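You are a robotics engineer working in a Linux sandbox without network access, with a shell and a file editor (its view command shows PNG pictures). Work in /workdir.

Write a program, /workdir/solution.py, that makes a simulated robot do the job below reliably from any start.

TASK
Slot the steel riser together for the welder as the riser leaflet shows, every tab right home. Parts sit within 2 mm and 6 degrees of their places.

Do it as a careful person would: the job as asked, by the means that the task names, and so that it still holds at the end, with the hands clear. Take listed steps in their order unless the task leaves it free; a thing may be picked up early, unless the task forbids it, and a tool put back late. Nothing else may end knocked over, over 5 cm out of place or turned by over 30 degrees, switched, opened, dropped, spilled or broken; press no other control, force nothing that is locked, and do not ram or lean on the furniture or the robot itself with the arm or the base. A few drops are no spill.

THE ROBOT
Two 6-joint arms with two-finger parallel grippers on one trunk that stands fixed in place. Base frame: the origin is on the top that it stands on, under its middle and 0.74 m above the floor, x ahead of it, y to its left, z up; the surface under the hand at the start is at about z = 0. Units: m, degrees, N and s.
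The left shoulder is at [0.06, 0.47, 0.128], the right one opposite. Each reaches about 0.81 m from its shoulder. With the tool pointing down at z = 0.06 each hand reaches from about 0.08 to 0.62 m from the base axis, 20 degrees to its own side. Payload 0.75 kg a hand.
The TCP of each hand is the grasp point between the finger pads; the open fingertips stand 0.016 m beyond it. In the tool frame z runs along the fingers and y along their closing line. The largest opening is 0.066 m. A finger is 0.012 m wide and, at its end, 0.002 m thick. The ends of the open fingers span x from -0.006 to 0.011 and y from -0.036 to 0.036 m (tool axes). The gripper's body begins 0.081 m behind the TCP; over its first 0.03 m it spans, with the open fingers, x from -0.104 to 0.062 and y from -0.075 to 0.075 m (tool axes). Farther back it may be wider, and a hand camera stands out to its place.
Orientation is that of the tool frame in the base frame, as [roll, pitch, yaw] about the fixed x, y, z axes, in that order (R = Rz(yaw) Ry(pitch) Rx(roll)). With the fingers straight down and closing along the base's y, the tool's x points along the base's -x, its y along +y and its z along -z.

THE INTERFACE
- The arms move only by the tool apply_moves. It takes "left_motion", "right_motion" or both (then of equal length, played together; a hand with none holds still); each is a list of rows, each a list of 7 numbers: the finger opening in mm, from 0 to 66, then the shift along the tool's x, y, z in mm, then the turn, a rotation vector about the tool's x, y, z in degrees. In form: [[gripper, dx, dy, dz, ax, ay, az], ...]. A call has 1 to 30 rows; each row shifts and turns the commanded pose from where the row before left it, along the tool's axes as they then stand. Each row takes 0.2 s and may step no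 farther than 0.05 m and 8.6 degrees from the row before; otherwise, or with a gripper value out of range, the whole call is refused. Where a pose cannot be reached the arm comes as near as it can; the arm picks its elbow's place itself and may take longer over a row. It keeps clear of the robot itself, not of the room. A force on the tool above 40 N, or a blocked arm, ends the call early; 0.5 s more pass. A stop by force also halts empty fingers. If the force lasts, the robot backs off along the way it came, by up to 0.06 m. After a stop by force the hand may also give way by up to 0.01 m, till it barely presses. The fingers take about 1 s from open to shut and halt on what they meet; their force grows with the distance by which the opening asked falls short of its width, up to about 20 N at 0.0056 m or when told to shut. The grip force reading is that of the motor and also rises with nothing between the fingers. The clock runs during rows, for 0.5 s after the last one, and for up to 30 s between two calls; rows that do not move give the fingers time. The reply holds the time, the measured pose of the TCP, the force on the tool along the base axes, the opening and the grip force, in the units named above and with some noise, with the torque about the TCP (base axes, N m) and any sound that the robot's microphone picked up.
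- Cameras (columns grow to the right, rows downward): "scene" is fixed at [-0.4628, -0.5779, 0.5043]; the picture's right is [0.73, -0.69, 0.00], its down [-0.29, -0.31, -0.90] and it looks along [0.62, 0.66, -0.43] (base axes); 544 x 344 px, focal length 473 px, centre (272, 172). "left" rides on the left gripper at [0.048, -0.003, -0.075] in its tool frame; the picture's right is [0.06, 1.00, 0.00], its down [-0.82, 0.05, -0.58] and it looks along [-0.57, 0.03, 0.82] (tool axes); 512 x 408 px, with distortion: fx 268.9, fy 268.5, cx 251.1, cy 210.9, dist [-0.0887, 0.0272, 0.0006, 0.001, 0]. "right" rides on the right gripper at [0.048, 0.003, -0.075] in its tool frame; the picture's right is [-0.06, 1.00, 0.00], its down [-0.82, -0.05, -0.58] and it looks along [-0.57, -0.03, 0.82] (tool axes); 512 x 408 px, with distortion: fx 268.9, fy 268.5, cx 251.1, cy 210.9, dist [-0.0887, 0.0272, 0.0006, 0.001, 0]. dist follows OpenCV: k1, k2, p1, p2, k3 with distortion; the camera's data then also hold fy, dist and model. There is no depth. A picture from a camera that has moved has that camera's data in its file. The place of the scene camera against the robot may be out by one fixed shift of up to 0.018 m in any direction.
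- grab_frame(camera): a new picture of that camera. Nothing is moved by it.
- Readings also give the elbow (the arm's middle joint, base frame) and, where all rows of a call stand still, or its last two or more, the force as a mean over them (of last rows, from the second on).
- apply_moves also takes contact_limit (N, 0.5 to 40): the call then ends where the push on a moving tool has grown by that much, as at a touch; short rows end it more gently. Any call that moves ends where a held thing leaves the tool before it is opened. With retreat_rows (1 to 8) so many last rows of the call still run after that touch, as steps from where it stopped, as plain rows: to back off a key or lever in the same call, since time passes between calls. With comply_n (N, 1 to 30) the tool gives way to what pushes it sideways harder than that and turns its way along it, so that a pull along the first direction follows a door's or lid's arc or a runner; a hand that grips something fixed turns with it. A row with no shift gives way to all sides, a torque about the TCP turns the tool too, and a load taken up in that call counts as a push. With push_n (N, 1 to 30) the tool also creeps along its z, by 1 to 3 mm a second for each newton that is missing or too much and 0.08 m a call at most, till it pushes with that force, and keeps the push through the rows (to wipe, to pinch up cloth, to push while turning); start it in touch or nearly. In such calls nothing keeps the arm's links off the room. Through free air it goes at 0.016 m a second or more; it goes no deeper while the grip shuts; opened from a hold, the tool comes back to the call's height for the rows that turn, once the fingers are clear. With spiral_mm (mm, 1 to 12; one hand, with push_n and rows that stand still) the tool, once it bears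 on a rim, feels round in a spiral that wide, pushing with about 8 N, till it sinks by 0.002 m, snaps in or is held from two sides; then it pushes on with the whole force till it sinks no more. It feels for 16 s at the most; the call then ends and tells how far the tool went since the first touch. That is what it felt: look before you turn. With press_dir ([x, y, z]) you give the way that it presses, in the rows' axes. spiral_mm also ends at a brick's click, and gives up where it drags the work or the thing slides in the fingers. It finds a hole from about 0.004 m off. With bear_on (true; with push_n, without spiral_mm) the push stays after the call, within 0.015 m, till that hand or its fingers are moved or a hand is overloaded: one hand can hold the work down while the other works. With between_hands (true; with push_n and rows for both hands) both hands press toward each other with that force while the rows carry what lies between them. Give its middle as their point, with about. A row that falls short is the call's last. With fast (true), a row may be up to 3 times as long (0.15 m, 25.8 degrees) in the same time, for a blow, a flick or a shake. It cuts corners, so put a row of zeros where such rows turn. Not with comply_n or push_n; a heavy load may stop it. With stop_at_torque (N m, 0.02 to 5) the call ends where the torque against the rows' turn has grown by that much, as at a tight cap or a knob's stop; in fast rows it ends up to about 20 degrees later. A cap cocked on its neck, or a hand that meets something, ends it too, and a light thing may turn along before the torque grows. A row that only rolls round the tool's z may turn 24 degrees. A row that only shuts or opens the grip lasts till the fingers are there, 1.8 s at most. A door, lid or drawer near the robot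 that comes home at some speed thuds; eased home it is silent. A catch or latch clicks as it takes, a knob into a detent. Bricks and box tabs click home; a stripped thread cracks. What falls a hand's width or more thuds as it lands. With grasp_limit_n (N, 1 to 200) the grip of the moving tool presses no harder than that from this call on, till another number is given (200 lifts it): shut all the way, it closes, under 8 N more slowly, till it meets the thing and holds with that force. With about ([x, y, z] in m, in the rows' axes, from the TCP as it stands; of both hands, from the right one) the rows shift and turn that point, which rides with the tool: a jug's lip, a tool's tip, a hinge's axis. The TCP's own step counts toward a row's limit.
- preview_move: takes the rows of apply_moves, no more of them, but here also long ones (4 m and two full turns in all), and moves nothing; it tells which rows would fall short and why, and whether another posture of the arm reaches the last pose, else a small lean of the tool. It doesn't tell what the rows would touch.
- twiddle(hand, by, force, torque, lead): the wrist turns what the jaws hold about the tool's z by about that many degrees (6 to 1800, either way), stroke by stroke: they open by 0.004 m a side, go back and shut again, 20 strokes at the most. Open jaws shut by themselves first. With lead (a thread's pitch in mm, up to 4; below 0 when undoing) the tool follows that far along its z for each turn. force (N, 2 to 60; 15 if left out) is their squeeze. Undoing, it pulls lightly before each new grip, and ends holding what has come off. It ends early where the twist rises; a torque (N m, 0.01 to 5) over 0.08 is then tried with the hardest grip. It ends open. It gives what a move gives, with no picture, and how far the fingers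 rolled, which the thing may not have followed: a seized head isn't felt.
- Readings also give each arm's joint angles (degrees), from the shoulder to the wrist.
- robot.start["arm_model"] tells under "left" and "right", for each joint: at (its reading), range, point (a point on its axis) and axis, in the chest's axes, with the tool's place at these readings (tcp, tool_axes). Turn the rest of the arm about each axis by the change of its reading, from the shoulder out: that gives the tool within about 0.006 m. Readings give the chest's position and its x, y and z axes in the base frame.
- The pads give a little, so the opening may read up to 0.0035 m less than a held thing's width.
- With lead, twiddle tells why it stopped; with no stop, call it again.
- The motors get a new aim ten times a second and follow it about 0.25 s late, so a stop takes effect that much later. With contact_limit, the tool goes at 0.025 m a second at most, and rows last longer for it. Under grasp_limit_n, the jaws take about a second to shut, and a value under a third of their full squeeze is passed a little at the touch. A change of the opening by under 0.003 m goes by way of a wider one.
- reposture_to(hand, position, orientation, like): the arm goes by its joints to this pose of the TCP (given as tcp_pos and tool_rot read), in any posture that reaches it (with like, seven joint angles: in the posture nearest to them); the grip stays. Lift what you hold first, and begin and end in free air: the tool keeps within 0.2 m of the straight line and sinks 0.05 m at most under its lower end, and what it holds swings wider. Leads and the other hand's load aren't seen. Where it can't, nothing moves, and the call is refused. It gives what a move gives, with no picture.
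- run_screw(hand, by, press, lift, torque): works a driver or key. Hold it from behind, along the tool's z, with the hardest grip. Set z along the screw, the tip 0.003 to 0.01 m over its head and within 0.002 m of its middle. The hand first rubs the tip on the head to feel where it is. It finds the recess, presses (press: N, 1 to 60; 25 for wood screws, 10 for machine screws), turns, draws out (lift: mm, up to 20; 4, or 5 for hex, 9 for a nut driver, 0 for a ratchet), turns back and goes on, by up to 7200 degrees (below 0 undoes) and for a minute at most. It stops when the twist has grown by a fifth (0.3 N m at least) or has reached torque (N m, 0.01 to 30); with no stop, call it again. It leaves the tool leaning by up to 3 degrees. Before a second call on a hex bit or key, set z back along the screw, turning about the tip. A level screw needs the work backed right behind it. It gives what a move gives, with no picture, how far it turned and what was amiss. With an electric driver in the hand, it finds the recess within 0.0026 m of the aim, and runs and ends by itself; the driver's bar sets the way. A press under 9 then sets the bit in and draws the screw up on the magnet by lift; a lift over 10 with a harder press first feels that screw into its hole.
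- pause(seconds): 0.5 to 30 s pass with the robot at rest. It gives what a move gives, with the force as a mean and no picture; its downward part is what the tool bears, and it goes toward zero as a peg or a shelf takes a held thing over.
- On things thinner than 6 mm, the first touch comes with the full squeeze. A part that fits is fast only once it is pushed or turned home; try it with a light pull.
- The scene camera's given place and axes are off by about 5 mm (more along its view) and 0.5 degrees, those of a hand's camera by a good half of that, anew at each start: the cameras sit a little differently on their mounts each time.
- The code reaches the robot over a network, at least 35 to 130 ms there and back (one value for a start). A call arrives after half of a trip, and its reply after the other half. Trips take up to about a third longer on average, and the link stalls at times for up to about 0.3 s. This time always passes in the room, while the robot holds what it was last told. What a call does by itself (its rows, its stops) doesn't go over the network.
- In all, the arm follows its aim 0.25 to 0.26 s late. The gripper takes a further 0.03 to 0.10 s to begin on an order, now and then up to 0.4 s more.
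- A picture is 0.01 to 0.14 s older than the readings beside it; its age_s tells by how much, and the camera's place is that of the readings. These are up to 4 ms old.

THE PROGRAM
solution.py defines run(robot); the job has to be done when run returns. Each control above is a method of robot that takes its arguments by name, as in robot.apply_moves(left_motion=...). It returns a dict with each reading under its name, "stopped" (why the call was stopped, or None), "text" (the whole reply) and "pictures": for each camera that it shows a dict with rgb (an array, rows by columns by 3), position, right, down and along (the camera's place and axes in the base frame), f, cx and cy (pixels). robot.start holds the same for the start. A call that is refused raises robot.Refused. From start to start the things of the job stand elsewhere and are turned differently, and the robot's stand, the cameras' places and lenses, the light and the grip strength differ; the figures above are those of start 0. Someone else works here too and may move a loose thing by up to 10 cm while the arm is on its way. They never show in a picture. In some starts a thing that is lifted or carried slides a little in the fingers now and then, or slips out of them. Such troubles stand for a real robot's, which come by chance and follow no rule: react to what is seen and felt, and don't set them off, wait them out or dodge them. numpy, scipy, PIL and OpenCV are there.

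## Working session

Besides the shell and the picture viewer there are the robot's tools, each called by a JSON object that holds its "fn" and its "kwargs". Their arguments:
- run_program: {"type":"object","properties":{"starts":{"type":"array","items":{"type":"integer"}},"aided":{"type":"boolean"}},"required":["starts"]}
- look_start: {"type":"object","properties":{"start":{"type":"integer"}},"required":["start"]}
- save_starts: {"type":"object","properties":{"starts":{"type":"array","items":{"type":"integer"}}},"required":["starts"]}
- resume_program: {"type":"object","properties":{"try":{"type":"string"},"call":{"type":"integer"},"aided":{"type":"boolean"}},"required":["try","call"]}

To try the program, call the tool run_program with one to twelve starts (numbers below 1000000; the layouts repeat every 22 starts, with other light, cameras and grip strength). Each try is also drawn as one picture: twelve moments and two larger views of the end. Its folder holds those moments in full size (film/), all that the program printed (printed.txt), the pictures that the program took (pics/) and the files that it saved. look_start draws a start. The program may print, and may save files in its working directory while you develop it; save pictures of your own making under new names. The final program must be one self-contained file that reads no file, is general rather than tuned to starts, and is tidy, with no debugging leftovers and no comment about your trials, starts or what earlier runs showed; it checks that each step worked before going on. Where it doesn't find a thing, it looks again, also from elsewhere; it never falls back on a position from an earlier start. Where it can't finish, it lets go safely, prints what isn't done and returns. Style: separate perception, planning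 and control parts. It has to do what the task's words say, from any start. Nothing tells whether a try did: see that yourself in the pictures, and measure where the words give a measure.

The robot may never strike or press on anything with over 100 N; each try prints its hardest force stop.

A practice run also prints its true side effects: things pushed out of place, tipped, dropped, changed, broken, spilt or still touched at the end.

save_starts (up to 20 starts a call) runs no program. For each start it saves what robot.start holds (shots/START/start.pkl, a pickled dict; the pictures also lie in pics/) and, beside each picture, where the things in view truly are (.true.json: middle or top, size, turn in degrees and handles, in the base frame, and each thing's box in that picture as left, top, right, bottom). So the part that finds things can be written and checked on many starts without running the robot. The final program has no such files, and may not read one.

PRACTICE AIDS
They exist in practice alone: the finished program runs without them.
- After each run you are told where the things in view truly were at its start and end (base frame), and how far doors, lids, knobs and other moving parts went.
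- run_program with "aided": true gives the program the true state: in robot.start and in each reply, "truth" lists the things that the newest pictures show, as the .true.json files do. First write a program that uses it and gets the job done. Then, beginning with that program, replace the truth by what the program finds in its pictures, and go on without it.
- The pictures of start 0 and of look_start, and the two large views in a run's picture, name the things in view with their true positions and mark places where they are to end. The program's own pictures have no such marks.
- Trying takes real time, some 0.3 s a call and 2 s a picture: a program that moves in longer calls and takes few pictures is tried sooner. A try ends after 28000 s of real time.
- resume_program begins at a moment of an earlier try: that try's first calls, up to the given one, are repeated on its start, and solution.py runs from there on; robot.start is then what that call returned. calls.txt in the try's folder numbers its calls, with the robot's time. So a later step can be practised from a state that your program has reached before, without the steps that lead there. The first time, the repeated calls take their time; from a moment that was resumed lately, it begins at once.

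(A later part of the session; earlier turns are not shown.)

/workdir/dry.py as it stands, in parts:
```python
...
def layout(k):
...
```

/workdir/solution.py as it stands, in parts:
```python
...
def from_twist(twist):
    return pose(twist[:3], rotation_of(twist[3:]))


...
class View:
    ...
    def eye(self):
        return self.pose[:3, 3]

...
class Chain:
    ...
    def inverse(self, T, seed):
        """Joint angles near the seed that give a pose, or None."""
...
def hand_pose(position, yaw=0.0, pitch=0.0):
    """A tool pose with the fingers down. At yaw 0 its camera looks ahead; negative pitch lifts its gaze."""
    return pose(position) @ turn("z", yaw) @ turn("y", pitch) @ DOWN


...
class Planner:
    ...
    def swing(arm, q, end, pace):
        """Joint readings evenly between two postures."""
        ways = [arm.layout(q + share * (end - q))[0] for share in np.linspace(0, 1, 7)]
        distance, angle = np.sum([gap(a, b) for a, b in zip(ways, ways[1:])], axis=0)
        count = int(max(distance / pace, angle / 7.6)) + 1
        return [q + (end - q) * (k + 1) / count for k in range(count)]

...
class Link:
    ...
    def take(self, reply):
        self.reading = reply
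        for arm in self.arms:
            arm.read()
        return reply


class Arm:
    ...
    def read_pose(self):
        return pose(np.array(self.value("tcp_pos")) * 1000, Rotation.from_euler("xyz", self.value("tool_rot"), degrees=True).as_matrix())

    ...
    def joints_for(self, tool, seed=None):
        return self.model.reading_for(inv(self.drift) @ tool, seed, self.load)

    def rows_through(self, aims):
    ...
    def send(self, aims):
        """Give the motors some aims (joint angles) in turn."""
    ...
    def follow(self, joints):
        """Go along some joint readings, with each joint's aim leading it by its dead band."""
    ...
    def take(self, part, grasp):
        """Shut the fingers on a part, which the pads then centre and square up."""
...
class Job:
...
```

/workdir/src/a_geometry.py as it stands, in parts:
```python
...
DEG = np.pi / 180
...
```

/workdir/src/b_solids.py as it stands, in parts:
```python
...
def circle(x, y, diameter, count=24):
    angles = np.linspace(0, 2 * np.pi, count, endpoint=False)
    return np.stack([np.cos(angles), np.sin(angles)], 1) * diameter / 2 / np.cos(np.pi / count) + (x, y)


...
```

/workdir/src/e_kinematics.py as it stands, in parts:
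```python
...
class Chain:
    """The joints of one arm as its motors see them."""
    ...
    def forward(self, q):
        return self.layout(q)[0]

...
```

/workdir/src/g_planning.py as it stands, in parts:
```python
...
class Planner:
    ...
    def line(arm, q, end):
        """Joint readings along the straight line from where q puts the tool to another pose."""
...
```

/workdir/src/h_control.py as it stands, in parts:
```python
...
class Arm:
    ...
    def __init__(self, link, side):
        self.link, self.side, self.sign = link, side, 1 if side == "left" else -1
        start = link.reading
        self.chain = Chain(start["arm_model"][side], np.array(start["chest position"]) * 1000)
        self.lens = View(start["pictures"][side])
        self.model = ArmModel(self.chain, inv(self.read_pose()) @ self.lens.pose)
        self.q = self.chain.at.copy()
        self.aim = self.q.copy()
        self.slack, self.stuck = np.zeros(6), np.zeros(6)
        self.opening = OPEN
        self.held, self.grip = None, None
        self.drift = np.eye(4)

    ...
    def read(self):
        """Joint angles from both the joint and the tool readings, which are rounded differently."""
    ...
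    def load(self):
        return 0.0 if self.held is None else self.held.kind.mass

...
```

```bash
cd /workdir && cat > n1.py <<'EOF'
import pickle,numpy as np,glob,sys
exec(''.join(open(f).read() for f in sorted(glob.glob('src/*.py'))))
np.set_printoptions(precision=2,suppress=True,linewidth=220)
L=pickle.load(open('runs/013_start4/log.pkl','rb'))
M=L['moves']
side=sys.argv[1]; a,b=int(sys.argv[2]),int(sys.argv[3])
for m in M:
    if m['side']==side and a<=m['call']<=b:
        print(m['call'],m['by'][:6].ljust(6),len(m['aims']),'daim',(m['aims'][-1]-m['a0'])[:5]/DEG,'dq',(m['q']-m['q0'])[:5]/DEG,'lag',(m['aims'][-1]-m['q'])[:5]/DEG)
EOF
python n1.py right 60 100; python n1.py left 60 100
```

```text
60 set_fi 2 daim [0. 0. 0. 0. 0.] dq [ 0.03  0.    0.02 -0.05 -0.01] lag [-0.23 -0.27 -0.07  1.44  0.47]
61 nudge  1 daim [ 0.   -0.64 -0.75  0.    1.12] dq [-0.01 -0.38 -0.06  0.04  1.07] lag [-0.22 -0.53 -0.76  1.4   0.52]
62 nudge  1 daim [ 0.01 -0.92 -0.68 -0.04  0.96] dq [-0.   -0.87 -0.76 -0.04  1.16] lag [-0.21 -0.58 -0.68  1.41  0.33]
63 nudge  1 daim [ 0.01 -0.74 -0.27  0.    0.87] dq [ 0.02 -0.94 -0.03  0.01  0.7 ] lag [-0.22 -0.38 -0.92  1.4   0.5 ]
64 nudge  1 daim [-0.01 -0.48 -0.66 -0.01  1.19] dq [ 0.21 -0.4  -0.67 -0.12  1.15] lag [-0.44 -0.46 -0.91  1.52  0.54]
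65 follow 1 daim [ 0.   -3.17 -2.26 -0.06  5.42] dq [ 0.02 -3.35 -2.13 -0.03  5.36] lag [-0.46 -0.28 -1.03  1.49  0.59]
67 follow 16 daim [-29.35  48.24 -55.88   0.11   9.23] dq [-29.69  47.39 -56.7    1.13   9.85] lag [-0.12  0.65  0.07  0.48 -0.21]
70 nudge  1 daim [ 0.48  0.19  0.65 -0.75 -0.84] dq [ 0.25  0.11  1.01 -0.78 -1.34] lag [ 0.11  0.73 -0.29  0.52  0.29]
73 nudge  1 daim [ 0.01  0.22  0.12  0.01 -0.3 ] dq [ 0.01  0.37  0.02 -0.04 -0.25] lag [ 0.11  0.58 -0.18  0.57  0.24]
74 nudge  1 daim [-0.    0.11  0.28  0.11 -0.37] dq [ 0.01  0.01  0.27 -0.01 -0.53] lag [ 0.09  0.67 -0.17  0.68  0.41]
75 nudge  1 daim [-0.    0.44  0.09  0.09 -0.19] dq [-0.    0.45  0.02  0.02 -0.04] lag [ 0.09  0.66 -0.1   0.76  0.26]
78 nudge  1 daim [-0.2   0.1   0.3   0.05 -0.51] dq [-0.04  0.21  0.2   0.15 -0.56] lag [-0.07  0.56 -0.    0.65  0.31]
79 nudge  2 daim [-0.01  0.02  0.29 -0.05 -0.47] dq [-0.14  0.01  0.11 -0.01 -0.06] lag [ 0.06  0.56  0.18  0.61 -0.11]
80 press  1 daim [ 0.    0.34  0.28  0.   -0.62] dq [ 0.07  0.3   0.39  0.11 -0.86] lag [-0.01  0.6   0.07  0.5   0.13]
81 press  1 daim [ 0.    0.35  0.27  0.   -0.62] dq [-0.03  0.54  0.07  0.06 -0.47] lag [ 0.02  0.41  0.28  0.44 -0.02]
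82 press  1 daim [ 0.    0.36  0.26  0.   -0.61] dq [ 0.01 -0.    0.12 -0.   -0.18] lag [ 0.01  0.77  0.42  0.44 -0.45]
83 press  1 daim [ 0.    0.36  0.25  0.   -0.61] dq [ 0.03  0.04  0.13  0.03 -0.49] lag [-0.02  1.09  0.54  0.41 -0.58]
84 press  1 daim [ 0.    0.05  0.03  0.   -0.08] dq [-0.01 -0.    0.1  -0.   -0.2 ] lag [-0.02  1.14  0.47  0.41 -0.46]
85 relax  1 daim [ 0.18 -0.98 -0.51  0.19  0.44] dq [ 0.01  0.01  0.   -0.04 -0.01] lag [ 0.15  0.15 -0.04  0.64 -0.02]
88 set_fi 2 daim [0. 0. 0. 0. 0.] dq [ 0.05 -0.02  0.08 -0.01 -0.23] lag [ 0.1   0.17 -0.12  0.65  0.21]
89 nudge  1 daim [-0.   -0.9  -0.47 -0.    0.82] dq [ 0.08  0.02 -0.04 -0.04  0.5 ] lag [ 0.02 -0.75 -0.55  0.69  0.54]
90 nudge  1 daim [-0.08 -1.1  -0.71  0.03  1.2 ] dq [-0.01 -0.84 -0.27 -0.01  1.02] lag [-0.05 -1.02 -0.99  0.73  0.72]
91 nudge  1 daim [-0.1  -0.7  -0.77  0.04  1.12] dq [-0.01 -0.51 -1.01  0.05  1.54] lag [-0.14 -1.2  -0.74  0.72  0.3 ]
92 follow 2 daim [-0.02 -2.3  -2.46 -0.01  4.76] dq [ 0.02 -2.56 -2.27 -0.04  4.69] lag [-0.19 -0.94 -0.94  0.74  0.37]
66 follow 8 daim [ -6.42  14.53  27.6   62.18 -53.23] dq [ -6.78  14.02  27.36  61.99 -52.82] lag [ 0.27  0.39  0.32  0.62 -0.39]
95 follow 8 daim [ 45.51  -4.13  -9.69 -63.08  24.9 ] dq [ 45.75  -3.13  -8.97 -63.42  24.17] lag [ 0.12 -0.86 -0.74  0.65  0.57]
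97 nudge  1 daim [-0.35  1.9   1.55  0.26 -2.33] dq [-0.1   0.68  0.78 -0.2  -1.67] lag [-0.13  0.36  0.02  1.1  -0.09]
98 nudge  1 daim [-0.21  1.69  1.44  0.5  -2.87] dq [-0.03  1.95  1.24  0.38 -2.64] lag [-0.31  0.1   0.22  1.22 -0.32]
99 nudge  1 daim [-0.37  1.22  1.3   0.33 -2.72] dq [-0.67  1.33  1.21  0.41 -2.51] lag [-0.01 -0.01  0.31  1.14 -0.54]
100 nudge  1 daim [ 0.31  1.41  1.11  0.15 -2.71] dq [ 0.12  0.94  1.46  0.13 -3.08] lag [ 0.19  0.46 -0.05  1.16 -0.16]
```

```bash
cd /workdir && cat > ex7.py <<'EOF'


import pickle
def run(robot):
    job=Job(robot); arm=job.arms[1]; L=[]
    def rec(tag,r): L.append(dict(tag=tag,aim=arm.aim.copy(),q=arm.q.copy(),f=r['right_ft_force'],m=r['right_moment'],t=r['time'],raw=r['right_joint angles'],pos=r['right_tcp_pos']))
    def go(tag,aims):
        arm.send(aims); rec(tag,job.link.reading)
    def wait(tag): rec(tag,job.link.take(robot.pause(seconds=1.0)))
    q=arm.joints_for(hand_pose((170,20,110),90))
    arm.follow(job.planner.swing(arm,arm.q,q,40)); wait('start')
    E=np.eye(6)*DEG
    for j in (0,1,2,4):
        for rep in range(2):
            for s in (-1,1):
                for k in range(10):
                    go(f'J{j+1} big {rep}',[arm.aim+s*0.6*E[j]]); 
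                    if rep: wait(f'J{j+1} big {rep} wait')
    for j in (0,1):
        for s in (-1,1):
            for k in range(20):
                go(f'J{j+1} small',[arm.aim+s*0.1*E[j]]); wait(f'J{j+1} small wait')
    pickle.dump(dict(L=L,start=dict(robot.start)),open('log.pkl','wb'))
EOF
cat src/*.py ex7.py > solution.py
```

```text
(no output)
```

{"fn": "run_program", "kwargs": {"starts": [1], "aided": true}}

```text
start 1: the program ran to its end; ended at 439 s after 402 calls; force stops 0; side effects: none; picture: runs/014_start1/film.png
truly, at the start (base frame, m): cheek plate middle [0.141, 0.346, 0.045], turned -23.0 degrees; cross web middle [0.105, 0.262, 0.04], turned -23.0 degrees; tabbed gusset middle [0.125, -0.109, 0.034], turned -3.0 degrees; short bush middle [0.352, -0.298, 0.011], turned -31.0 degrees; cheek plate middle [0.123, 0.304, 0.045], turned -23.0 degrees; cross web middle [0.086, 0.22, 0.04], turned -23.0 degrees; tabbed gusset middle [0.122, -0.155, 0.034], turned -3.0 degrees; slotted top plate middle [0.186, -0.158, 0.021], turned -93.0 degrees; tall boss middle [-0.023, -0.172, 0.014], turned 29.0 degrees; brass pilot middle [0.253, 0.117, 0.02], turned -179.0 degrees; red guide post middle [0.436, -0.438, 0.043], turned -90.0 degrees; red guide post middle [0.436, -0.546, 0.043], turned -90.0 degrees; blue heel post middle [0.382, -0.492, 0.027], turned -90.0 degrees; blue heel post middle [0.328, -0.438, 0.027], turned -90.0 degrees; black rest button middle [0.328, -0.492, 0.023], turned -90.0 degrees; blue heel post middle [0.382, -0.546, 0.027], turned -90.0 degrees
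truly, at the end (base frame, m): cheek plate middle [0.141, 0.346, 0.045], turned -23.0 degrees; cross web middle [0.105, 0.262, 0.04], turned -23.0 degrees; tabbed gusset middle [0.125, -0.109, 0.034], turned -3.0 degrees; short bush middle [0.352, -0.298, 0.011], turned -31.0 degrees; cheek plate middle [0.123, 0.304, 0.045], turned -23.0 degrees; cross web middle [0.086, 0.22, 0.04], turned -23.0 degrees; tabbed gusset middle [0.122, -0.155, 0.034], turned -3.0 degrees; slotted top plate middle [0.186, -0.158, 0.021], turned -93.0 degrees; tall boss middle [-0.023, -0.172, 0.014], turned 29.0 degrees; brass pilot middle [0.253, 0.117, 0.02], turned -179.0 degrees; slotted sole plate middle [0.13, 0.05, 0.006], turned -90.0 degrees; riser leaflet middle [0.381, 0.094, 0.133], turned -90.0 degrees; bush rack middle [0.12, -0.17, 0.009], turned -93.0 degrees; plate rack middle [0.114, 0.283, 0.008], turned -113.0 degrees
```

```bash
cd /workdir && cat > n2.py <<'EOF'
import pickle,numpy as np,glob,sys
exec(''.join(open(f).read() for f in sorted(glob.glob('src/*.py'))))
import matplotlib; matplotlib.use('Agg'); import matplotlib.pyplot as plt
D=pickle.load(open('runs/014_start1/log.pkl','rb')); L=D['L']
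ch=Chain(D['start']['arm_model']['right'],np.array(D['start']['chest position'])*1000)
def tau(l):
    tool,pts,ax=ch.layout(l['q']); return np.cross(ax,tool[:3,3]-pts)@np.array(l['f'])/1000+ax@np.array(l['m'])
fig,A=plt.subplots(3,6,figsize=(20,10))
for c,(j,kind) in enumerate([(0,'big'),(1,'big'),(2,'big'),(4,'big'),(0,'small'),(1,'small')]):
    for tag,st in ([(f'J{j+1} big 0','b.-'),(f'J{j+1} big 1','g.-'),(f'J{j+1} big 1 wait','r.-')] if kind=='big' else [(f'J{j+1} small','g.-'),(f'J{j+1} small wait','r.-')]):
        S=[l for l in L if l['tag']==tag]
        a=np.array([l['aim'][j] for l in S])/DEG; q=np.array([l['q'][j] for l in S])/DEG; t=np.array([tau(l)[j] for l in S])
        A[0,c].plot(a,a-q,st); A[1,c].plot(a,t,st); A[2,c].plot(a-q,t,st[:2])
    A[0,c].set_title(f'J{j+1} {kind} lag vs aim'); A[1,c].set_title('tau vs aim'); A[2,c].set_title('tau vs lag')
plt.tight_layout(); plt.savefig('v/a.png',dpi=70)
EOF
python n2.py
```

```text
Traceback (most recent call last):
  File "/workdir/n2.py", line 3, in <module>
    import matplotlib; matplotlib.use('Agg'); import matplotlib.pyplot as plt
    ^^^^^^^^^^^^^^^^^
ModuleNotFoundError: No module named 'matplotlib'
```

View /workdir/v/a.png

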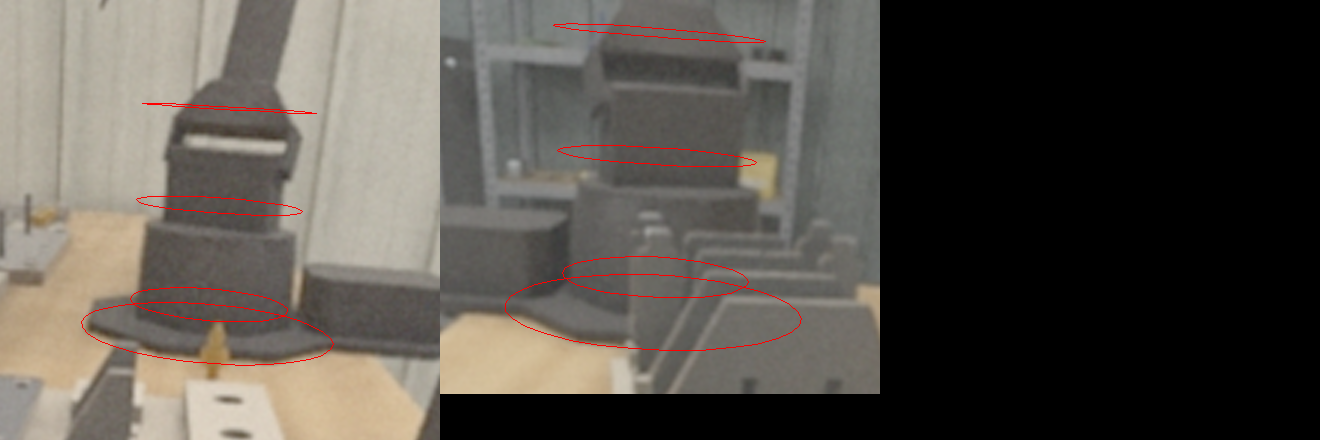

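```bash
cd /workdir && cat > plot.py <<'EOF'
import numpy as np,cv2
COL=dict(b=(255,0,0),g=(0,150,0),r=(0,0,255),k=(0,0,0),m=(200,0,200),c=(200,180,0))
def panel(series,title='',w=330,h=240):
    im=np.full((h,w,3),255,np.uint8); X=np.concatenate([s[0] for s in series]); Y=np.concatenate([s[1] for s in series])
    x0,x1,y0,y1=X.min(),X.max()+1e-9,Y.min(),Y.max()+1e-9
    px=lambda x,y:np.stack([42+(np.asarray(x)-x0)/(x1-x0)*(w-50),h-20-(np.asarray(y)-y0)/(y1-y0)*(h-42)],-1).round().astype(np.int32)
    for f in (0,.25,.5,.75,1):
        y=y0+f*(y1-y0); p=px(x0,y); cv2.line(im,(42,int(p[1])),(w-8,int(p[1])),(225,225,225)); cv2.putText(im,f'{y:.2f}',(0,int(p[1])+4),0,0.36,(0,0,0))
    for f in (0,.5,1):
        x=x0+f*(x1-x0); p=px(x,y0); cv2.putText(im,f'{x:.2f}',(int(p[0])-22,h-4),0,0.36,(0,0,0))
    for x,y,st in series:
        P=px(x,y)
        if '-' in st: cv2.polylines(im,[P],False,COL[st[0]],1,cv2.LINE_AA)
        if '.' in st:
            for p in P: cv2.circle(im,tuple(map(int,p)),2,COL[st[0]],-1)
    cv2.putText(im,title,(45,13),0,0.45,(0,0,0)); return im
def save(rows,f='v/a.png'): cv2.imwrite(f,np.vstack([np.hstack(r) for r in rows]))
EOF
cat > n2.py <<'EOF'
import pickle,numpy as np,glob,sys
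exec(''.join(open(f).read() for f in sorted(glob.glob('src/*.py'))))
from plot import *
D=pickle.load(open('runs/014_start1/log.pkl','rb')); L=D['L']
ch=Chain(D['start']['arm_model']['right'],np.array(D['start']['chest position'])*1000)
def tau(l):
    tool,pts,ax=ch.layout(l['q']); return np.cross(ax,tool[:3,3]-pts)@np.array(l['f'])/1000+ax@np.array(l['m'])
R=[[],[],[]]
for c,(j,kind) in enumerate([(0,'big'),(1,'big'),(2,'big'),(4,'big'),(0,'small'),(1,'small')]):
    s=[[],[],[]]
    for tag,st in ([(f'J{j+1} big 0','b.-'),(f'J{j+1} big 1','g.-'),(f'J{j+1} big 1 wait','r.-')] if kind=='big' else [(f'J{j+1} small','g.-'),(f'J{j+1} small wait','r.-')]):
        S=[l for l in L if l['tag']==tag]
        a=np.array([l['aim'][j] for l in S])/DEG; q=np.array([l['q'][j] for l in S])/DEG; t=np.array([tau(l)[j] for l in S])
        s[0].append((a,a-q,st)); s[1].append((a,t,st)); s[2].append((a-q,t,st[:2]))
    for r,n in enumerate(['lag vs aim','tau vs aim','tau vs lag']): R[r].append(panel(s[r],f'J{j+1} {kind} {n}',300,230))
save(R)
EOF
python n2.py
```

```text
(no output)
```

View /workdir/v/a.png

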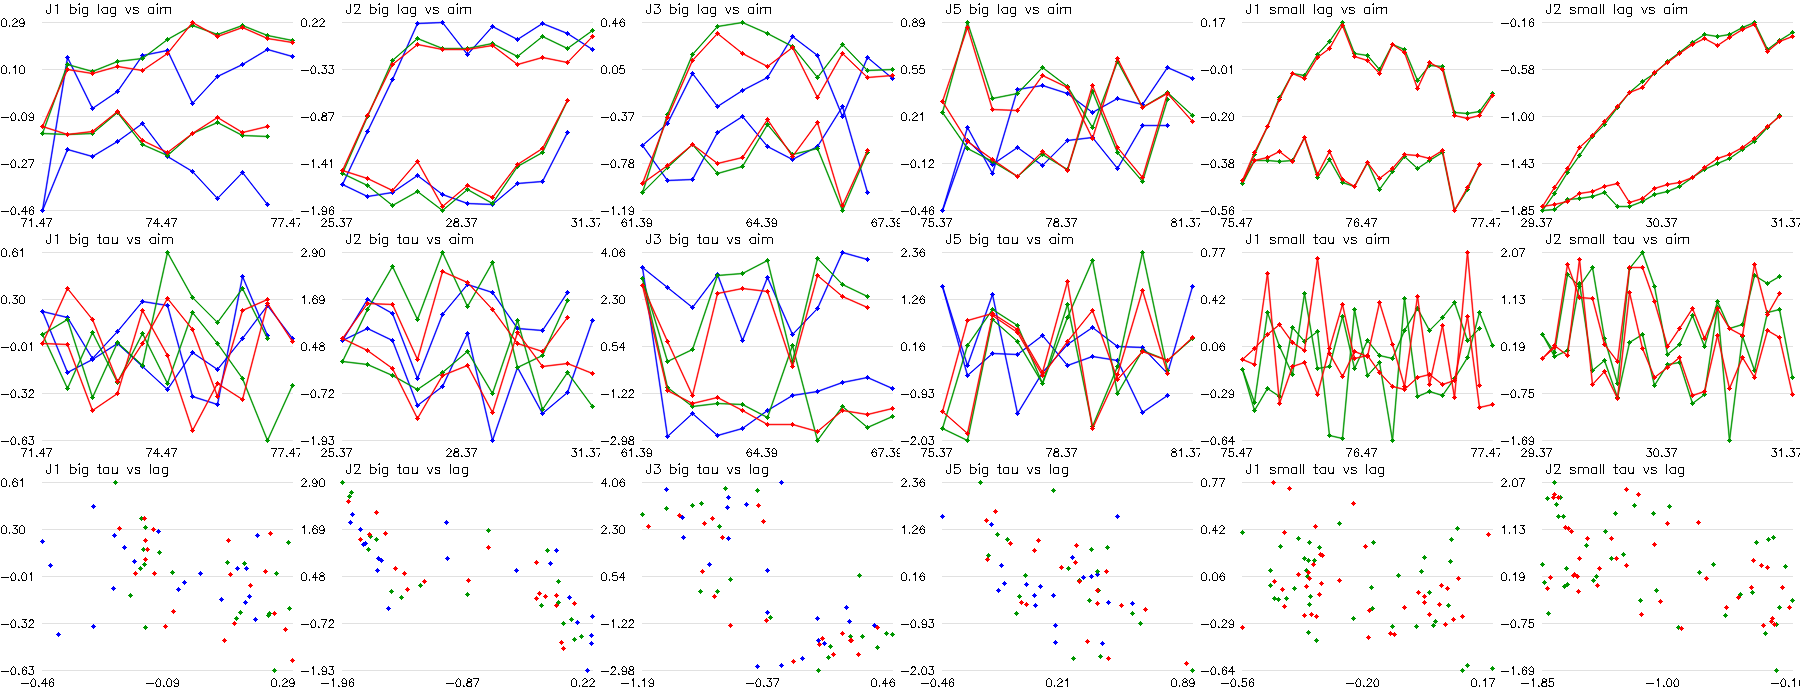

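```bash
cd /workdir && cat > n3.py <<'EOF'
import pickle,numpy as np,glob,sys
exec(''.join(open(f).read() for f in sorted(glob.glob('src/*.py'))))
np.set_printoptions(precision=2,suppress=True,linewidth=220,floatmode='fixed',sign=' ')
D=pickle.load(open('runs/014_start1/log.pkl','rb')); L=D['L']
ch=Chain(D['start']['arm_model']['right'],np.array(D['start']['chest position'])*1000)
for tag in sys.argv[1:]:
  for p,l in zip(L,L[1:]):
    if l['tag']==tag:
        e=ch.forward(l['q'])[:3,3]-ch.forward(l['aim'])[:3,3]
        print(tag[:6],'dq',(l['q']-p['q'])/DEG,'lag',(l['aim']-l['q'])/DEG,'e',e,'f',np.array(l['f']).round(0).astype(int),f"dt {l['t']-p['t']:.1f}")
EOF
python n3.py "J1 small" | head -24; python n3.py "J3 big 0"
```

```text
J1 sma dq [ 0.00 -0.01 -0.00 -0.00  0.01 -0.00] lag [-0.38 -0.80 -0.32  0.95  0.17 -0.55] e [-0.31 -1.05 -8.63] f [ 0  0 -1] dt 0.7
J1 sma dq [ 0.00  0.00  0.00  0.00  0.00  0.00] lag [-0.48 -0.80 -0.32  0.95  0.17 -0.55] e [-1.17 -0.85 -8.63] f [-1 -5 -1] dt 0.7
J1 sma dq [-0.01  0.01  0.00 -0.00 -0.01 -0.01] lag [-0.56 -0.81 -0.31  0.96  0.18 -0.54] e [-1.83 -0.67 -8.63] f [-1  1  1] dt 0.8
J1 sma dq [-0.33 -0.01  0.03 -0.01 -0.00 -0.31] lag [-0.34 -0.80 -0.34  0.97  0.18 -0.22] e [ 0.11 -1.24 -8.72] f [-1 -3 -1] dt 0.8
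J1 sma dq [-0.06  0.01 -0.01 -0.01  0.19  0.12] lag [-0.37 -0.82 -0.28  0.98 -0.05 -0.34] e [-0.23 -1.73 -8.62] f [-2 -6 -2] dt 0.7
J1 sma dq [-0.06  0.01 -0.02 -0.00 -0.01  0.02] lag [-0.40 -0.84 -0.24  0.99 -0.04 -0.36] e [-0.41 -1.47 -8.53] f [ 0  1  2] dt 0.7
J1 sma dq [-0.10  0.01  0.00  0.00  0.02  0.00] lag [-0.35 -0.86 -0.24  0.99 -0.05 -0.33] e [-0.05 -1.63 -8.74] f [-2 -6 -1] dt 0.8
J1 sma dq [-0.04  0.01 -0.01  0.00 -0.01  0.04] lag [-0.41 -0.89 -0.18  0.99 -0.07 -0.37] e [-0.50 -1.32 -8.73] f [ 0  1  0] dt 0.8
J1 sma dq [-0.02  0.02 -0.04 -0.00 -0.01 -0.07] lag [-0.48 -0.89 -0.19  0.99 -0.03 -0.29] e [-1.08 -1.08 -8.74] f [ 0  1  1] dt 0.8
J1 sma dq [-0.16  0.00 -0.00 -0.00 -0.00 -0.14] lag [-0.38 -0.90 -0.19  0.98 -0.02 -0.15] e [-0.21 -1.28 -8.84] f [ 1  4  3] dt 0.8
J1 sma dq [-0.00 -0.01  0.03  0.03 -0.24  0.20] lag [-0.47 -0.90 -0.25  0.96  0.23 -0.34] e [-0.96 -0.44 -9.14] f [ 2  9  2] dt 0.7
J1 sma dq [-0.12 -0.01  0.00 -0.00  0.01 -0.01] lag [-0.45 -0.87 -0.31  0.96  0.26 -0.33] e [-0.83 -0.64 -9.24] f [ 1  7  2] dt 0.7
J1 sma dq [-0.18  0.01  0.04 -0.01  0.09  0.01] lag [-0.36 -0.88 -0.37  0.97  0.17 -0.34] e [-0.16 -1.38 -9.62] f [ 0 -3 -1] dt 0.8
J1 sma dq [ 0.00  0.00 -0.02  0.00  0.00  0.00] lag [-0.43 -0.89 -0.33  0.99  0.07 -0.32] e [-0.74 -1.41 -9.43] f [-1 -6 -2] dt 0.8
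J1 sma dq [-0.25 -0.01 -0.06  0.02  0.01  0.03] lag [-0.28 -0.90 -0.22  0.98  0.03 -0.35] e [ 0.62 -1.43 -9.04] f [-3 -6 -3] dt 0.8
J1 sma dq [-0.01 -0.01 -0.01 -0.00  0.01 -0.01] lag [-0.37 -0.90 -0.21  0.98  0.03 -0.34] e [-0.13 -1.22 -8.95] f [ 0 -4 -2] dt 0.8
J1 sma dq [-0.10  0.03 -0.01 -0.00  0.02 -0.20] lag [-0.37 -0.95 -0.16  0.98 -0.03 -0.15] e [-0.18 -1.17 -9.11] f [ 0 -1  0] dt 0.7
J1 sma dq [-0.07 -0.02  0.06  0.04 -0.27  0.22] lag [-0.37 -0.93 -0.22  0.96  0.24 -0.34] e [-0.04 -0.49 -9.24] f [ 2  9  3] dt 0.8
J1 sma dq [-0.09 -0.00  0.00  0.00  0.00  0.01] lag [-0.37 -0.93 -0.24  0.96  0.25 -0.34] e [-0.08 -0.55 -9.33] f [ 2  6  2] dt 0.8
J1 sma dq [-0.01  0.01  0.00 -0.00 -0.01 -0.01] lag [-0.46 -0.94 -0.26  0.96  0.26 -0.34] e [-0.83 -0.42 -9.52] f [ 1  3  0] dt 0.8
J1 sma dq [-0.00  0.01  0.00  0.00 -0.01  0.00] lag [-0.35 -0.94 -0.27  0.96  0.26 -0.33] e [ 0.11 -0.72 -9.61] f [ 1  2  1] dt 0.8
J1 sma dq [ 0.00  0.00  0.00  0.00  0.00  0.00] lag [-0.24 -0.92 -0.30  0.97  0.29 -0.32] e [ 1.05 -0.98 -9.62] f [ 0 -3  0] dt 0.7
J1 sma dq [-0.01 -0.02  0.02 -0.03  0.21 -0.01] lag [-0.12 -0.91 -0.33  1.00  0.08 -0.32] e [ 1.90 -2.06 -9.62] f [-1 -8 -2] dt 0.7
J1 sma dq [-0.00  0.00 -0.00  0.00  0.00  0.10] lag [-0.03 -0.94 -0.26  0.99  0.06 -0.42] e [ 2.76 -2.08 -9.52] f [-2 -5 -1] dt 0.8
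J3 big dq [-0.02  0.13 -0.09  0.08  0.11 -0.02] lag [-0.30 -0.07 -1.03  1.02  0.07 -0.46] e [-0.02 -4.29 -5.94] f [ -2 -13  -2] dt 0.8
J3 big dq [ 0.03  0.47 -1.36 -0.03  0.34  0.01] lag [-0.32 -0.54 -0.28  1.04 -0.27 -0.48] e [ 0.24 -2.37 -6.18] f [ -3 -14  -2] dt 0.7
J3 big dq [-0.01  0.04 -0.25  0.21 -0.04 -0.02] lag [-0.32 -0.58 -0.63  0.83 -0.23 -0.45] e [-0.71 -3.50 -8.45] f [ 0 -6 -1] dt 0.9
J3 big dq [ 0.01  0.00 -0.48 -0.19 -0.13  0.02] lag [-0.32 -0.59 -0.75  1.02 -0.10 -0.48] e [-0.13 -3.61 -9.16] f [ 0 -2 -1] dt 0.8
J3 big dq [-0.01  0.02 -0.72  0.09  0.05 -0.01] lag [-0.31 -0.60 -0.63  0.93 -0.15 -0.46] e [-0.27 -3.17 -8.76] f [ -2 -10  -3] dt 0.8
J3 big dq [ 0.01 -0.02 -0.87  0.03  0.05  0.01] lag [-0.32 -0.58 -0.36  0.90 -0.20 -0.47] e [-0.27 -2.18 -7.22] f [-2 -3  1] dt 0.7
J3 big dq [-0.02  0.05 -0.46 -0.15 -0.00  0.00] lag [-0.30 -0.63 -0.50  1.05 -0.20 -0.47] e [ 0.30 -2.83 -8.46] f [ -3 -11  -2] dt 0.8
J3 big dq [-0.02  0.00 -0.18  0.16 -0.40 -0.08] lag [-0.28 -0.63 -0.92  0.90  0.20 -0.39] e [ -0.10  -2.97 -10.75] f [-1 -4 -3] dt 0.8
J3 big dq [-0.01 -0.04 -0.60  0.00  0.23 -0.04] lag [-0.27 -0.59 -0.93  0.89 -0.03 -0.35] e [ -0.18  -3.68 -10.48] f [-3 -8 -2] dt 0.7
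J3 big dq [-0.02  0.03 -0.91  0.08  0.08 -0.01] lag [-0.25 -0.62 -0.62  0.81 -0.11 -0.34] e [-0.08 -2.69 -9.11] f [ -3 -11  -4] dt 0.9
J3 big dq [ 0.02  0.01  0.41 -0.05 -0.36  0.02] lag [-0.27 -0.62 -0.43  0.86  0.25 -0.35] e [ 0.32 -0.81 -7.98] f [ 2  9  3] dt 0.8
J3 big dq [-0.01  0.01  0.16 -0.09  0.24 -0.00] lag [-0.26 -0.63  0.01  0.95  0.00 -0.35] e [ 0.90 -0.10 -5.66] f [ 1  6  2] dt 0.7
J3 big dq [-0.01 -0.02  0.89 -0.08 -0.14 -0.06] lag [-0.25 -0.61 -0.28  1.04  0.14 -0.29] e [ 1.10 -0.86 -6.96] f [ 2  8  3] dt 0.8
J3 big dq [-0.02  0.03  0.46  0.15 -0.06  0.03] lag [-0.24 -0.64 -0.14  0.89  0.20 -0.32] e [ 0.91 -0.10 -6.48] f [ 2  7  3] dt 0.7
J3 big dq [ 0.01  0.00  0.49 -0.11  0.04  0.01] lag [-0.25 -0.64 -0.03  1.00  0.15 -0.34] e [ 1.23  0.10 -5.86] f [ 2  6  1] dt 0.8
J3 big dq [ 0.03 -0.02  0.23  0.00  0.32  0.01] lag [-0.28 -0.62  0.34  1.00 -0.17 -0.35] e [ 1.08  0.50 -3.74] f [ 0  3  1] dt 0.8
J3 big dq [-0.03 -0.04  0.77  0.02 -0.01 -0.02] lag [-0.25 -0.58  0.17  0.99 -0.16 -0.33] e [ 1.19 -0.21 -4.26] f [ 0  1  2] dt 0.8
J3 big dq [ 0.01  0.01  1.14  0.07 -0.40  0.01] lag [-0.26 -0.60 -0.37  0.92  0.24 -0.33] e [ 0.64 -1.05 -7.18] f [ 0  2  0] dt 0.7
J3 big dq [ 0.02  0.03  0.08 -0.07  0.17  0.02] lag [-0.28 -0.63  0.16  0.99  0.07 -0.35] e [ 1.09  0.48 -4.73] f [ 0  0  1] dt 0.8
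J3 big dq [-0.01 -0.01  0.79 -0.00  0.02  0.03] lag [-0.26 -0.62 -0.03  0.99  0.05 -0.38] e [ 1.02 -0.44 -5.63] f [ 1  2  1] dt 0.7
```

```bash
cd /workdir && cat > ex7.py <<'EOF'


import pickle
def run(robot):
    job=Job(robot); arm=job.arms[1]; L=[]; cmd=[None]
    def go(tag,rows,**k):
        r=job.link.take(robot.apply_moves(right_motion=[[66.0,*map(float,x)] for x in rows],**k))
        for x in rows: cmd[0]=cmd[0]@from_twist(np.array(x)*[1,1,1,DEG,DEG,DEG])
        L.append(dict(tag=tag,cmd=cmd[0].copy(),T=arm.read_pose(),q=arm.q.copy(),f=r['right_ft_force'],m=r['right_moment'],t=r['time'],stopped=r['stopped'],text=r['text']))
    q=arm.joints_for(hand_pose((170,20,130),90))
    arm.follow(job.planner.swing(arm,arm.q,q,40)); cmd[0]=arm.chain.forward(arm.aim)
    Z=[0]*6; dz=lambda d:[0,0,d,0,0,0]
    for k in range(8): go('zero1',[Z])
    for k in range(4): go('zero5',[Z]*5)
    for k in range(6): go('A up',[dz(-10)]); go('A down',[dz(10)])
    for k in range(6): go('B up',[dz(-10)]+[Z]*3); go('B down',[dz(10)]+[Z]*3)
    for k in range(6): go('C up',[dz(-1)]*10); go('C down',[dz(1)]*10)
    for k in range(6): go('D up',[dz(-10)],contact_limit=40); go('D down',[dz(10)],contact_limit=40)
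    for name,pad,opt in (('E',0,{}),('F',3,{}),('G',0,dict(contact_limit=40)),('H',0,dict(comply_n=30))):
        go(name+' pre',[dz(-10)]); go(name+' pre',[dz(10)])
        for k in range(14): go(name,[dz(2.5)]+[Z]*pad,**opt)
        go(name+' pre',[dz(-35)])
    pickle.dump(dict(L=L,start=dict(robot.start)),open('log.pkl','wb'))
EOF
cat src/*.py ex7.py > solution.py
cat > n3.py <<'EOF'
import pickle,numpy as np,glob,sys
exec(''.join(open(f).read() for f in sorted(glob.glob('src/*.py'))))
np.set_printoptions(precision=2,suppress=True,linewidth=220,floatmode='fixed',sign=' ')
D=pickle.load(open(sys.argv[1]+'/log.pkl','rb')); L=D['L']
ch=Chain(D['start']['arm_model']['right'],np.array(D['start']['chest position'])*1000)
tags=sys.argv[2:] or dict.fromkeys(l['tag'] for l in L if 'pre' not in l['tag'])
for tag in tags:
    S=[l for l in L if l['tag']==tag]
    lag=np.array([ch.inverse(l['cmd'],l['q'])-l['q'] for l in S])/DEG
    e=np.array([l['T'][:3,3]-l['cmd'][:3,3] for l in S])
    print(tag.ljust(7),'lag',lag.mean(0),'sd',lag.std(0),'e',e.mean(0),'sd',e.std(0),[l['stopped'] for l in S if l['stopped']])
    if sys.argv[2:]:
        for a,b,l in zip(lag,e,S): print('    ',a,b,np.array(l['f']).round().astype(int))
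EOF
```

```text
(no output)
```

{"fn": "run_program", "kwargs": {"starts": [1], "aided": true}}

```text
start 1: the program ran to its end; ended at 145 s after 129 calls; force stops 0; side effects: none; picture: runs/015_start1/film.png
truly, at the start (base frame, m): cheek plate middle [0.141, 0.346, 0.045], turned -23.0 degrees; cross web middle [0.105, 0.262, 0.04], turned -23.0 degrees; tabbed gusset middle [0.125, -0.109, 0.034], turned -3.0 degrees; short bush middle [0.352, -0.298, 0.011], turned -31.0 degrees; cheek plate middle [0.123, 0.304, 0.045], turned -23.0 degrees; cross web middle [0.086, 0.22, 0.04], turned -23.0 degrees; tabbed gusset middle [0.122, -0.155, 0.034], turned -3.0 degrees; slotted top plate middle [0.186, -0.158, 0.021], turned -93.0 degrees; tall boss middle [-0.023, -0.172, 0.014], turned 29.0 degrees; brass pilot middle [0.253, 0.117, 0.02], turned -179.0 degrees; red guide post middle [0.436, -0.438, 0.043], turned -90.0 degrees; red guide post middle [0.436, -0.546, 0.043], turned -90.0 degrees; blue heel post middle [0.382, -0.492, 0.027], turned -90.0 degrees; blue heel post middle [0.328, -0.438, 0.027], turned -90.0 degrees; black rest button middle [0.328, -0.492, 0.023], turned -90.0 degrees; blue heel post middle [0.382, -0.546, 0.027], turned -90.0 degrees
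truly, at the end (base frame, m): cheek plate middle [0.141, 0.346, 0.045], turned -23.0 degrees; cross web middle [0.105, 0.262, 0.04], turned -23.0 degrees; tabbed gusset middle [0.125, -0.109, 0.034], turned -3.0 degrees; short bush middle [0.352, -0.298, 0.011], turned -31.0 degrees; cheek plate middle [0.123, 0.304, 0.045], turned -23.0 degrees; cross web middle [0.086, 0.22, 0.04], turned -23.0 degrees; tabbed gusset middle [0.122, -0.155, 0.034], turned -3.0 degrees; slotted top plate middle [0.186, -0.158, 0.021], turned -93.0 degrees; tall boss middle [-0.023, -0.172, 0.014], turned 29.0 degrees; brass pilot middle [0.253, 0.117, 0.02], turned -179.0 degrees; slotted sole plate middle [0.13, 0.05, 0.006], turned -90.0 degrees; riser leaflet middle [0.381, 0.091, 0.133], turned -90.0 degrees; bush rack middle [0.12, -0.17, 0.009], turned -93.0 degrees; plate rack middle [0.114, 0.283, 0.008], turned -113.0 degrees
```

```bash
cd /workdir && python n3.py runs/015_start1
```

```text
zero1   lag [-0.66  0.29 -2.01  0.89  0.79 -0.63] sd [ 0.01  0.02  0.06  0.02  0.03  0.02] e [-3.75 -4.64 -7.82] sd [ 0.22  0.29  0.11] []
zero5   lag [-0.62  0.19 -1.85  0.90  0.83 -0.64] sd [ 0.01  0.03  0.04  0.00  0.01  0.01] e [-3.17 -3.99 -7.86] sd [ 0.15  0.15  0.04] []
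A up    lag [-0.36 -0.27 -1.22  0.92  0.57 -0.38] sd [ 0.11  0.14  0.33  0.01  0.21  0.11] e [-0.57 -2.67 -8.72] sd [ 1.05  0.43  1.20] []
A down  lag [-0.32 -0.13 -0.26  0.90  0.12 -0.35] sd [ 0.01  0.11  0.22  0.01  0.10  0.04] e [ 0.17 -0.69 -2.44] sd [ 0.20  0.56  0.88] []
B up    lag [-0.27 -0.49 -1.06  0.95  0.39 -0.30] sd [ 0.01  0.04  0.23  0.04  0.09  0.02] e [ 0.30 -2.87 -9.75] sd [ 0.23  0.69  1.10] []
B down  lag [-0.26 -0.31 -0.27  0.94  0.13 -0.29] sd [ 0.03  0.02  0.11  0.02  0.10  0.03] e [ 0.80 -0.84 -4.04] sd [ 0.33  0.27  0.65] []
C up    lag [-0.17 -0.59 -1.03  0.96  0.43 -0.24] sd [ 0.01  0.04  0.22  0.02  0.10  0.02] e [  1.23  -2.82 -10.54] sd [ 0.21  0.60  0.86] []
C down  lag [-0.17 -0.42 -0.13  0.96  0.07 -0.22] sd [ 0.02  0.04  0.12  0.01  0.07  0.01] e [ 1.67 -0.72 -4.34] sd [ 0.18  0.22  0.59] []
D up    lag [-0.16 -0.64 -1.20  0.96  0.44 -0.28] sd [ 0.01  0.01  0.17  0.01  0.13  0.04] e [  1.20  -3.42 -11.79] sd [ 0.12  0.37  0.85] []
D down  lag [-0.17 -0.46 -0.37  0.97  0.09 -0.29] sd [ 0.01  0.02  0.28  0.02  0.17  0.03] e [ 1.60 -1.59 -5.95] sd [ 0.15  0.63  1.33] []
E       lag [-0.17 -0.09 -0.30  0.97  0.10 -0.31] sd [ 0.01  0.15  0.11  0.02  0.08  0.01] e [ 1.60 -1.34 -2.33] sd [ 0.11  0.38  1.35] []
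F       lag [-0.14 -0.62 -0.11  0.97  0.00 -0.29] sd [ 0.02  0.33  0.20  0.01  0.13  0.04] e [ 1.92 -1.12 -5.99] sd [ 0.16  0.50  2.85] []
G       lag [-0.12 -0.58 -0.31  0.98  0.13 -0.25] sd [ 0.01  0.33  0.16  0.01  0.10  0.02] e [ 2.00 -1.56 -6.67] sd [ 0.12  0.41  3.03] []
H       lag [-0.15 -0.73  0.16  0.97  0.09 -0.33] sd [ 0.02  0.26  0.08  0.01  0.07  0.03] e [ 2.10  0.28 -5.59] sd [ 0.16  0.15  2.40] []
```

```bash
cd /workdir && python n3.py runs/015_start1 "A up" "C up" "D down" E F H | cut -c1-110
```

```text
A up    lag [-0.36 -0.27 -1.22  0.92  0.57 -0.38] sd [ 0.11  0.14  0.33  0.01  0.21  0.11] e [-0.57 -2.67 -8.7
     [-0.61 -0.02 -1.84  0.92  0.94 -0.62] [-2.90 -3.34 -9.74] [ -2 -12  -4]
     [-0.33 -0.16 -1.20  0.91  0.52 -0.33] [-0.30 -2.84 -7.64] [ -3 -12  -4]
     [-0.31 -0.29 -1.33  0.93  0.67 -0.32] [-0.10 -2.84 -9.44] [ -2 -12  -3]
     [-0.32 -0.32 -0.73  0.90  0.24 -0.38] [-0.10 -1.94 -6.54] [ -3 -13  -3]
     [-0.31 -0.41 -1.13  0.93  0.53 -0.31] [ 0.00 -2.64 -9.44] [ -4 -12  -4]
     [-0.31 -0.43 -1.11  0.93  0.55 -0.32] [ 0.00 -2.44 -9.54] [ -3 -12  -4]
C up    lag [-0.17 -0.59 -1.03  0.96  0.43 -0.24] sd [ 0.01  0.04  0.22  0.02  0.10  0.02] e [  1.23  -2.82 -1
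     [-0.17 -0.54 -1.42  0.95  0.61 -0.20] [  1.00  -3.74 -12.14] [-2 -8 -4]
     [-0.18 -0.56 -1.05  0.93  0.41 -0.26] [  1.00  -2.84 -10.34] [-1 -9 -4]
     [-0.18 -0.58 -1.10  0.97  0.51 -0.26] [  1.20  -2.84 -10.74] [-2 -8 -3]
     [-0.16 -0.62 -1.04  0.95  0.33 -0.25] [  1.20  -3.14 -10.74] [ -2 -10  -4]
     [-0.16 -0.64 -0.72  0.95  0.41 -0.25] [ 1.60 -1.74 -9.34] [-2 -9 -2]
     [-0.17 -0.63 -0.85  0.98  0.31 -0.25] [ 1.40 -2.64 -9.94] [-2 -9 -4]
D down  lag [-0.17 -0.46 -0.37  0.97  0.09 -0.29] sd [ 0.01  0.02  0.28  0.02  0.17  0.03] e [ 1.60 -1.59 -5.9
     [-0.16 -0.47 -0.12  0.97  0.02 -0.26] [ 1.80 -0.82 -4.74] [ 2  5  4]
     [-0.15 -0.49 -0.28  0.94 -0.07 -0.25] [ 1.60 -1.82 -5.74] [ 1  8  3]
     [-0.17 -0.48 -0.20  0.99 -0.02 -0.31] [ 1.70 -1.22 -5.24] [ 2  7  3]
     [-0.16 -0.44 -0.97  0.96  0.44 -0.30] [ 1.40 -2.82 -8.84] [ 2  9  2]
     [-0.17 -0.45 -0.35  0.98  0.16 -0.31] [ 1.70 -1.32 -5.74] [ 1  7  4]
     [-0.19 -0.45 -0.29  0.99  0.01 -0.32] [ 1.40 -1.52 -5.44] [ 1  6  3]
E       lag [-0.17 -0.09 -0.30  0.97  0.10 -0.31] sd [ 0.01  0.15  0.11  0.02  0.08  0.01] e [ 1.60 -1.34 -2.3
     [-0.17 -0.39 -0.36  0.98  0.11 -0.31] [ 1.61 -1.52 -5.24] [ 1  7  3]
     [-0.15 -0.32 -0.18  0.96  0.06 -0.30] [ 1.81 -1.01 -3.74] [ 1  3  4]
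     [-0.16 -0.28 -0.21  0.94  0.14 -0.31] [ 1.71 -0.81 -3.54] [ 1  4  5]
     [-0.16 -0.20 -0.20  0.94  0.05 -0.32] [ 1.61 -1.10 -2.74] [ 0  4  3]
     [-0.16 -0.10 -0.59  0.97  0.15 -0.33] [ 1.41 -2.40 -3.94] [ 1  5  3]
     [-0.15 -0.09 -0.35  0.94  0.11 -0.32] [ 1.61 -1.49 -2.54] [ 0  4  4]
     [-0.17 -0.00 -0.16  0.98 -0.06 -0.34] [ 1.61 -1.29 -0.84] [ 1 -1  4]
     [-0.15  0.05 -0.26  0.99  0.02 -0.33] [ 1.81 -1.49 -0.84] [ 0  2  5]
     [-0.17  0.11 -0.31  0.98  0.06 -0.29] [ 1.61 -1.48 -0.64] [ 0  2  4]
     [-0.17  0.07 -0.38  0.98  0.21 -0.29] [ 1.61 -1.28 -1.34] [ 0  1  4]
     [-0.18  0.09 -0.37  0.98  0.13 -0.30] [ 1.51 -1.57 -1.14] [ 0  2  4]
     [-0.19 -0.10 -0.34  0.99  0.20 -0.31] [ 1.52 -1.27 -2.64] [ 0  3  3]
     [-0.19 -0.01 -0.26  0.99  0.05 -0.32] [ 1.42 -1.36 -1.34] [ 1  2  4]
     [-0.18 -0.12 -0.21  0.98  0.19 -0.32] [ 1.62 -0.76 -2.14] [-1  2  3]
F       lag [-0.14 -0.62 -0.11  0.97  0.00 -0.29] sd [ 0.02  0.33  0.20  0.01  0.13  0.04] e [ 1.92 -1.12 -5.9
     [-0.16 -1.14 -0.36  0.97  0.09 -0.31] [  1.61  -1.72 -11.84] [  3  13   2]
     [-0.17 -1.04 -0.23  0.99  0.13 -0.32] [  1.71  -1.11 -10.34] [  3  11   2]
     [-0.15 -1.00  0.14  0.97 -0.09 -0.31] [ 2.01 -0.41 -8.04] [ 2  8  3]
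     [-0.12 -0.89 -0.18  0.97  0.09 -0.30] [ 2.11 -1.20 -8.74] [ 3  9  2]
     [-0.16 -0.80 -0.22  0.97 -0.05 -0.32] [ 1.61 -1.80 -8.14] [  2  10   3]
     [-0.13 -0.75  0.12  0.96 -0.27 -0.31] [ 1.91 -1.19 -5.94] [ 1  5  2]
     [-0.16 -0.70  0.31  0.97 -0.17 -0.33] [ 2.01  0.01 -4.54] [ 1  5  3]
     [-0.14 -0.59 -0.05  0.99 -0.01 -0.32] [ 2.01 -0.99 -5.44] [ 1  4  3]
     [-0.15 -0.50  0.07  0.97 -0.08 -0.33] [ 1.91 -0.68 -4.04] [ 1  5  4]
     [-0.15 -0.47 -0.17  1.00  0.04 -0.28] [ 1.91 -1.28 -4.94] [ 1  6  3]
     [-0.13 -0.35 -0.10  0.96  0.10 -0.27] [ 2.01 -0.77 -3.54] [ 0  4  4]
     [-0.11 -0.25 -0.23  0.97  0.08 -0.22] [ 2.12 -1.37 -3.34] [ 1  3  3]
     [-0.11 -0.16 -0.15  0.95 -0.03 -0.23] [ 2.02 -1.36 -2.14] [ 1  3  4]
     [-0.11 -0.07 -0.47  0.95  0.24 -0.23] [ 1.92 -1.76 -2.94] [ 0  3  4]
H       lag [-0.15 -0.73  0.16  0.97  0.09 -0.33] sd [ 0.02  0.26  0.08  0.01  0.07  0.03] e [ 2.10  0.28 -5.5
     [-0.12 -1.19  0.23  0.97  0.01 -0.28] [ 2.41  0.28 -9.24] [ 2  9  3]
     [-0.13 -1.09  0.00  0.96  0.23 -0.29] [ 2.31  0.09 -9.54] [ 2  8  3]
     [-0.14 -1.06  0.07  0.96  0.18 -0.30] [ 2.21  0.19 -8.94] [ 2  7  3]
     [-0.15 -0.97  0.14  1.00  0.08 -0.32] [ 2.21  0.10 -7.74] [ 1  7  3]
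     [-0.14 -0.91  0.34  0.99 -0.04 -0.31] [ 2.31  0.50 -6.24] [ 2  6  3]
     [-0.15 -0.82  0.24  0.97  0.02 -0.32] [ 2.11  0.31 -5.94] [ 1  5  4]
     [-0.17 -0.74  0.04  0.97  0.18 -0.34] [ 1.91  0.11 -6.24] [ 2  2  3]
     [-0.16 -0.68  0.18  0.96  0.08 -0.33] [ 2.01  0.31 -5.04] [ 0  4  4]
     [-0.15 -0.58  0.20  0.94  0.04 -0.33] [ 2.01  0.32 -4.04] [ 2  4  4]
     [-0.16 -0.50  0.22  0.99  0.09 -0.35] [ 2.11  0.62 -3.24] [ 0  2  4]
     [-0.17 -0.41  0.12  0.98  0.08 -0.36] [ 1.91  0.13 -2.94] [ 0 -1  4]
     [-0.15 -0.42  0.15  0.98  0.12 -0.35] [ 2.12  0.33 -2.94] [ 1  1  4]
     [-0.17 -0.45  0.17  0.98  0.08 -0.36] [ 2.02  0.34 -3.04] [ 1  2  5]
     [-0.18 -0.45  0.16  0.98  0.07 -0.38] [ 1.82  0.24 -3.14] [ 1  1  5]
```

```bash
cd /workdir && cat > ex7.py <<'EOF'


import pickle
def run(robot):
    job=Job(robot); arm=job.arms[1]; L=[]
    def rec(tag,r): L.append(dict(tag=tag,aim=arm.aim.copy(),q=arm.q.copy(),f=r['right_ft_force'],m=r['right_moment'],t=r['time'],raw=r['right_joint angles'],pos=r['right_tcp_pos'],text=r['text']))
    def go(tag,aims):
        rec_aim=aims[-1]; r=job.link.take(robot.apply_moves(right_motion=arm.rows_through(aims),comply_n=30)); arm.aim=rec_aim; rec(tag,r)
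    q=arm.joints_for(hand_pose((170,20,130),90))
    arm.follow(job.planner.swing(arm,arm.q,q,40))
    E=np.eye(6)*DEG
    for j in range(6):
        for rep,(step,n) in enumerate(((0.6,8),(0.2,14))):
            for s in (-1,1):
                for k in range(n):
                    go(f'J{j+1} {rep}',[arm.aim+s*step*E[j]])
    pickle.dump(dict(L=L,start=dict(robot.start)),open('log.pkl','wb'))
EOF
cat src/*.py ex7.py > solution.py
cat > n2.py <<'EOF'
import pickle,numpy as np,glob,sys
exec(''.join(open(f).read() for f in sorted(glob.glob('src/*.py'))))
from plot import *
D=pickle.load(open(sys.argv[1]+'/log.pkl','rb')); L=D['L']
R=[[],[]]
for j in range(6):
    s=[]
    for tag,st in [(f'J{j+1} 0','b.-'),(f'J{j+1} 1','r.-')]:
        S=[l for l in L if l['tag']==tag]
        a=np.array([l['aim'][j] for l in S])/DEG; q=np.array([l['q'][j] for l in S])/DEG
        s.append((a,a-q,st))
    R[0].append(panel(s,f'J{j+1} lag vs aim',280,230))
    R[1].append(panel([(np.arange(len(L)),np.array([l['aim'][j]-l['q'][j] for l in L])/DEG,'k-')],f'J{j+1} lag vs call',280,230))
save(R); print(np.diff([l['t'] for l in L]).round(1)[:50]); print(L[5]['text'][-400:])
EOF
```

```text
(no output)
```

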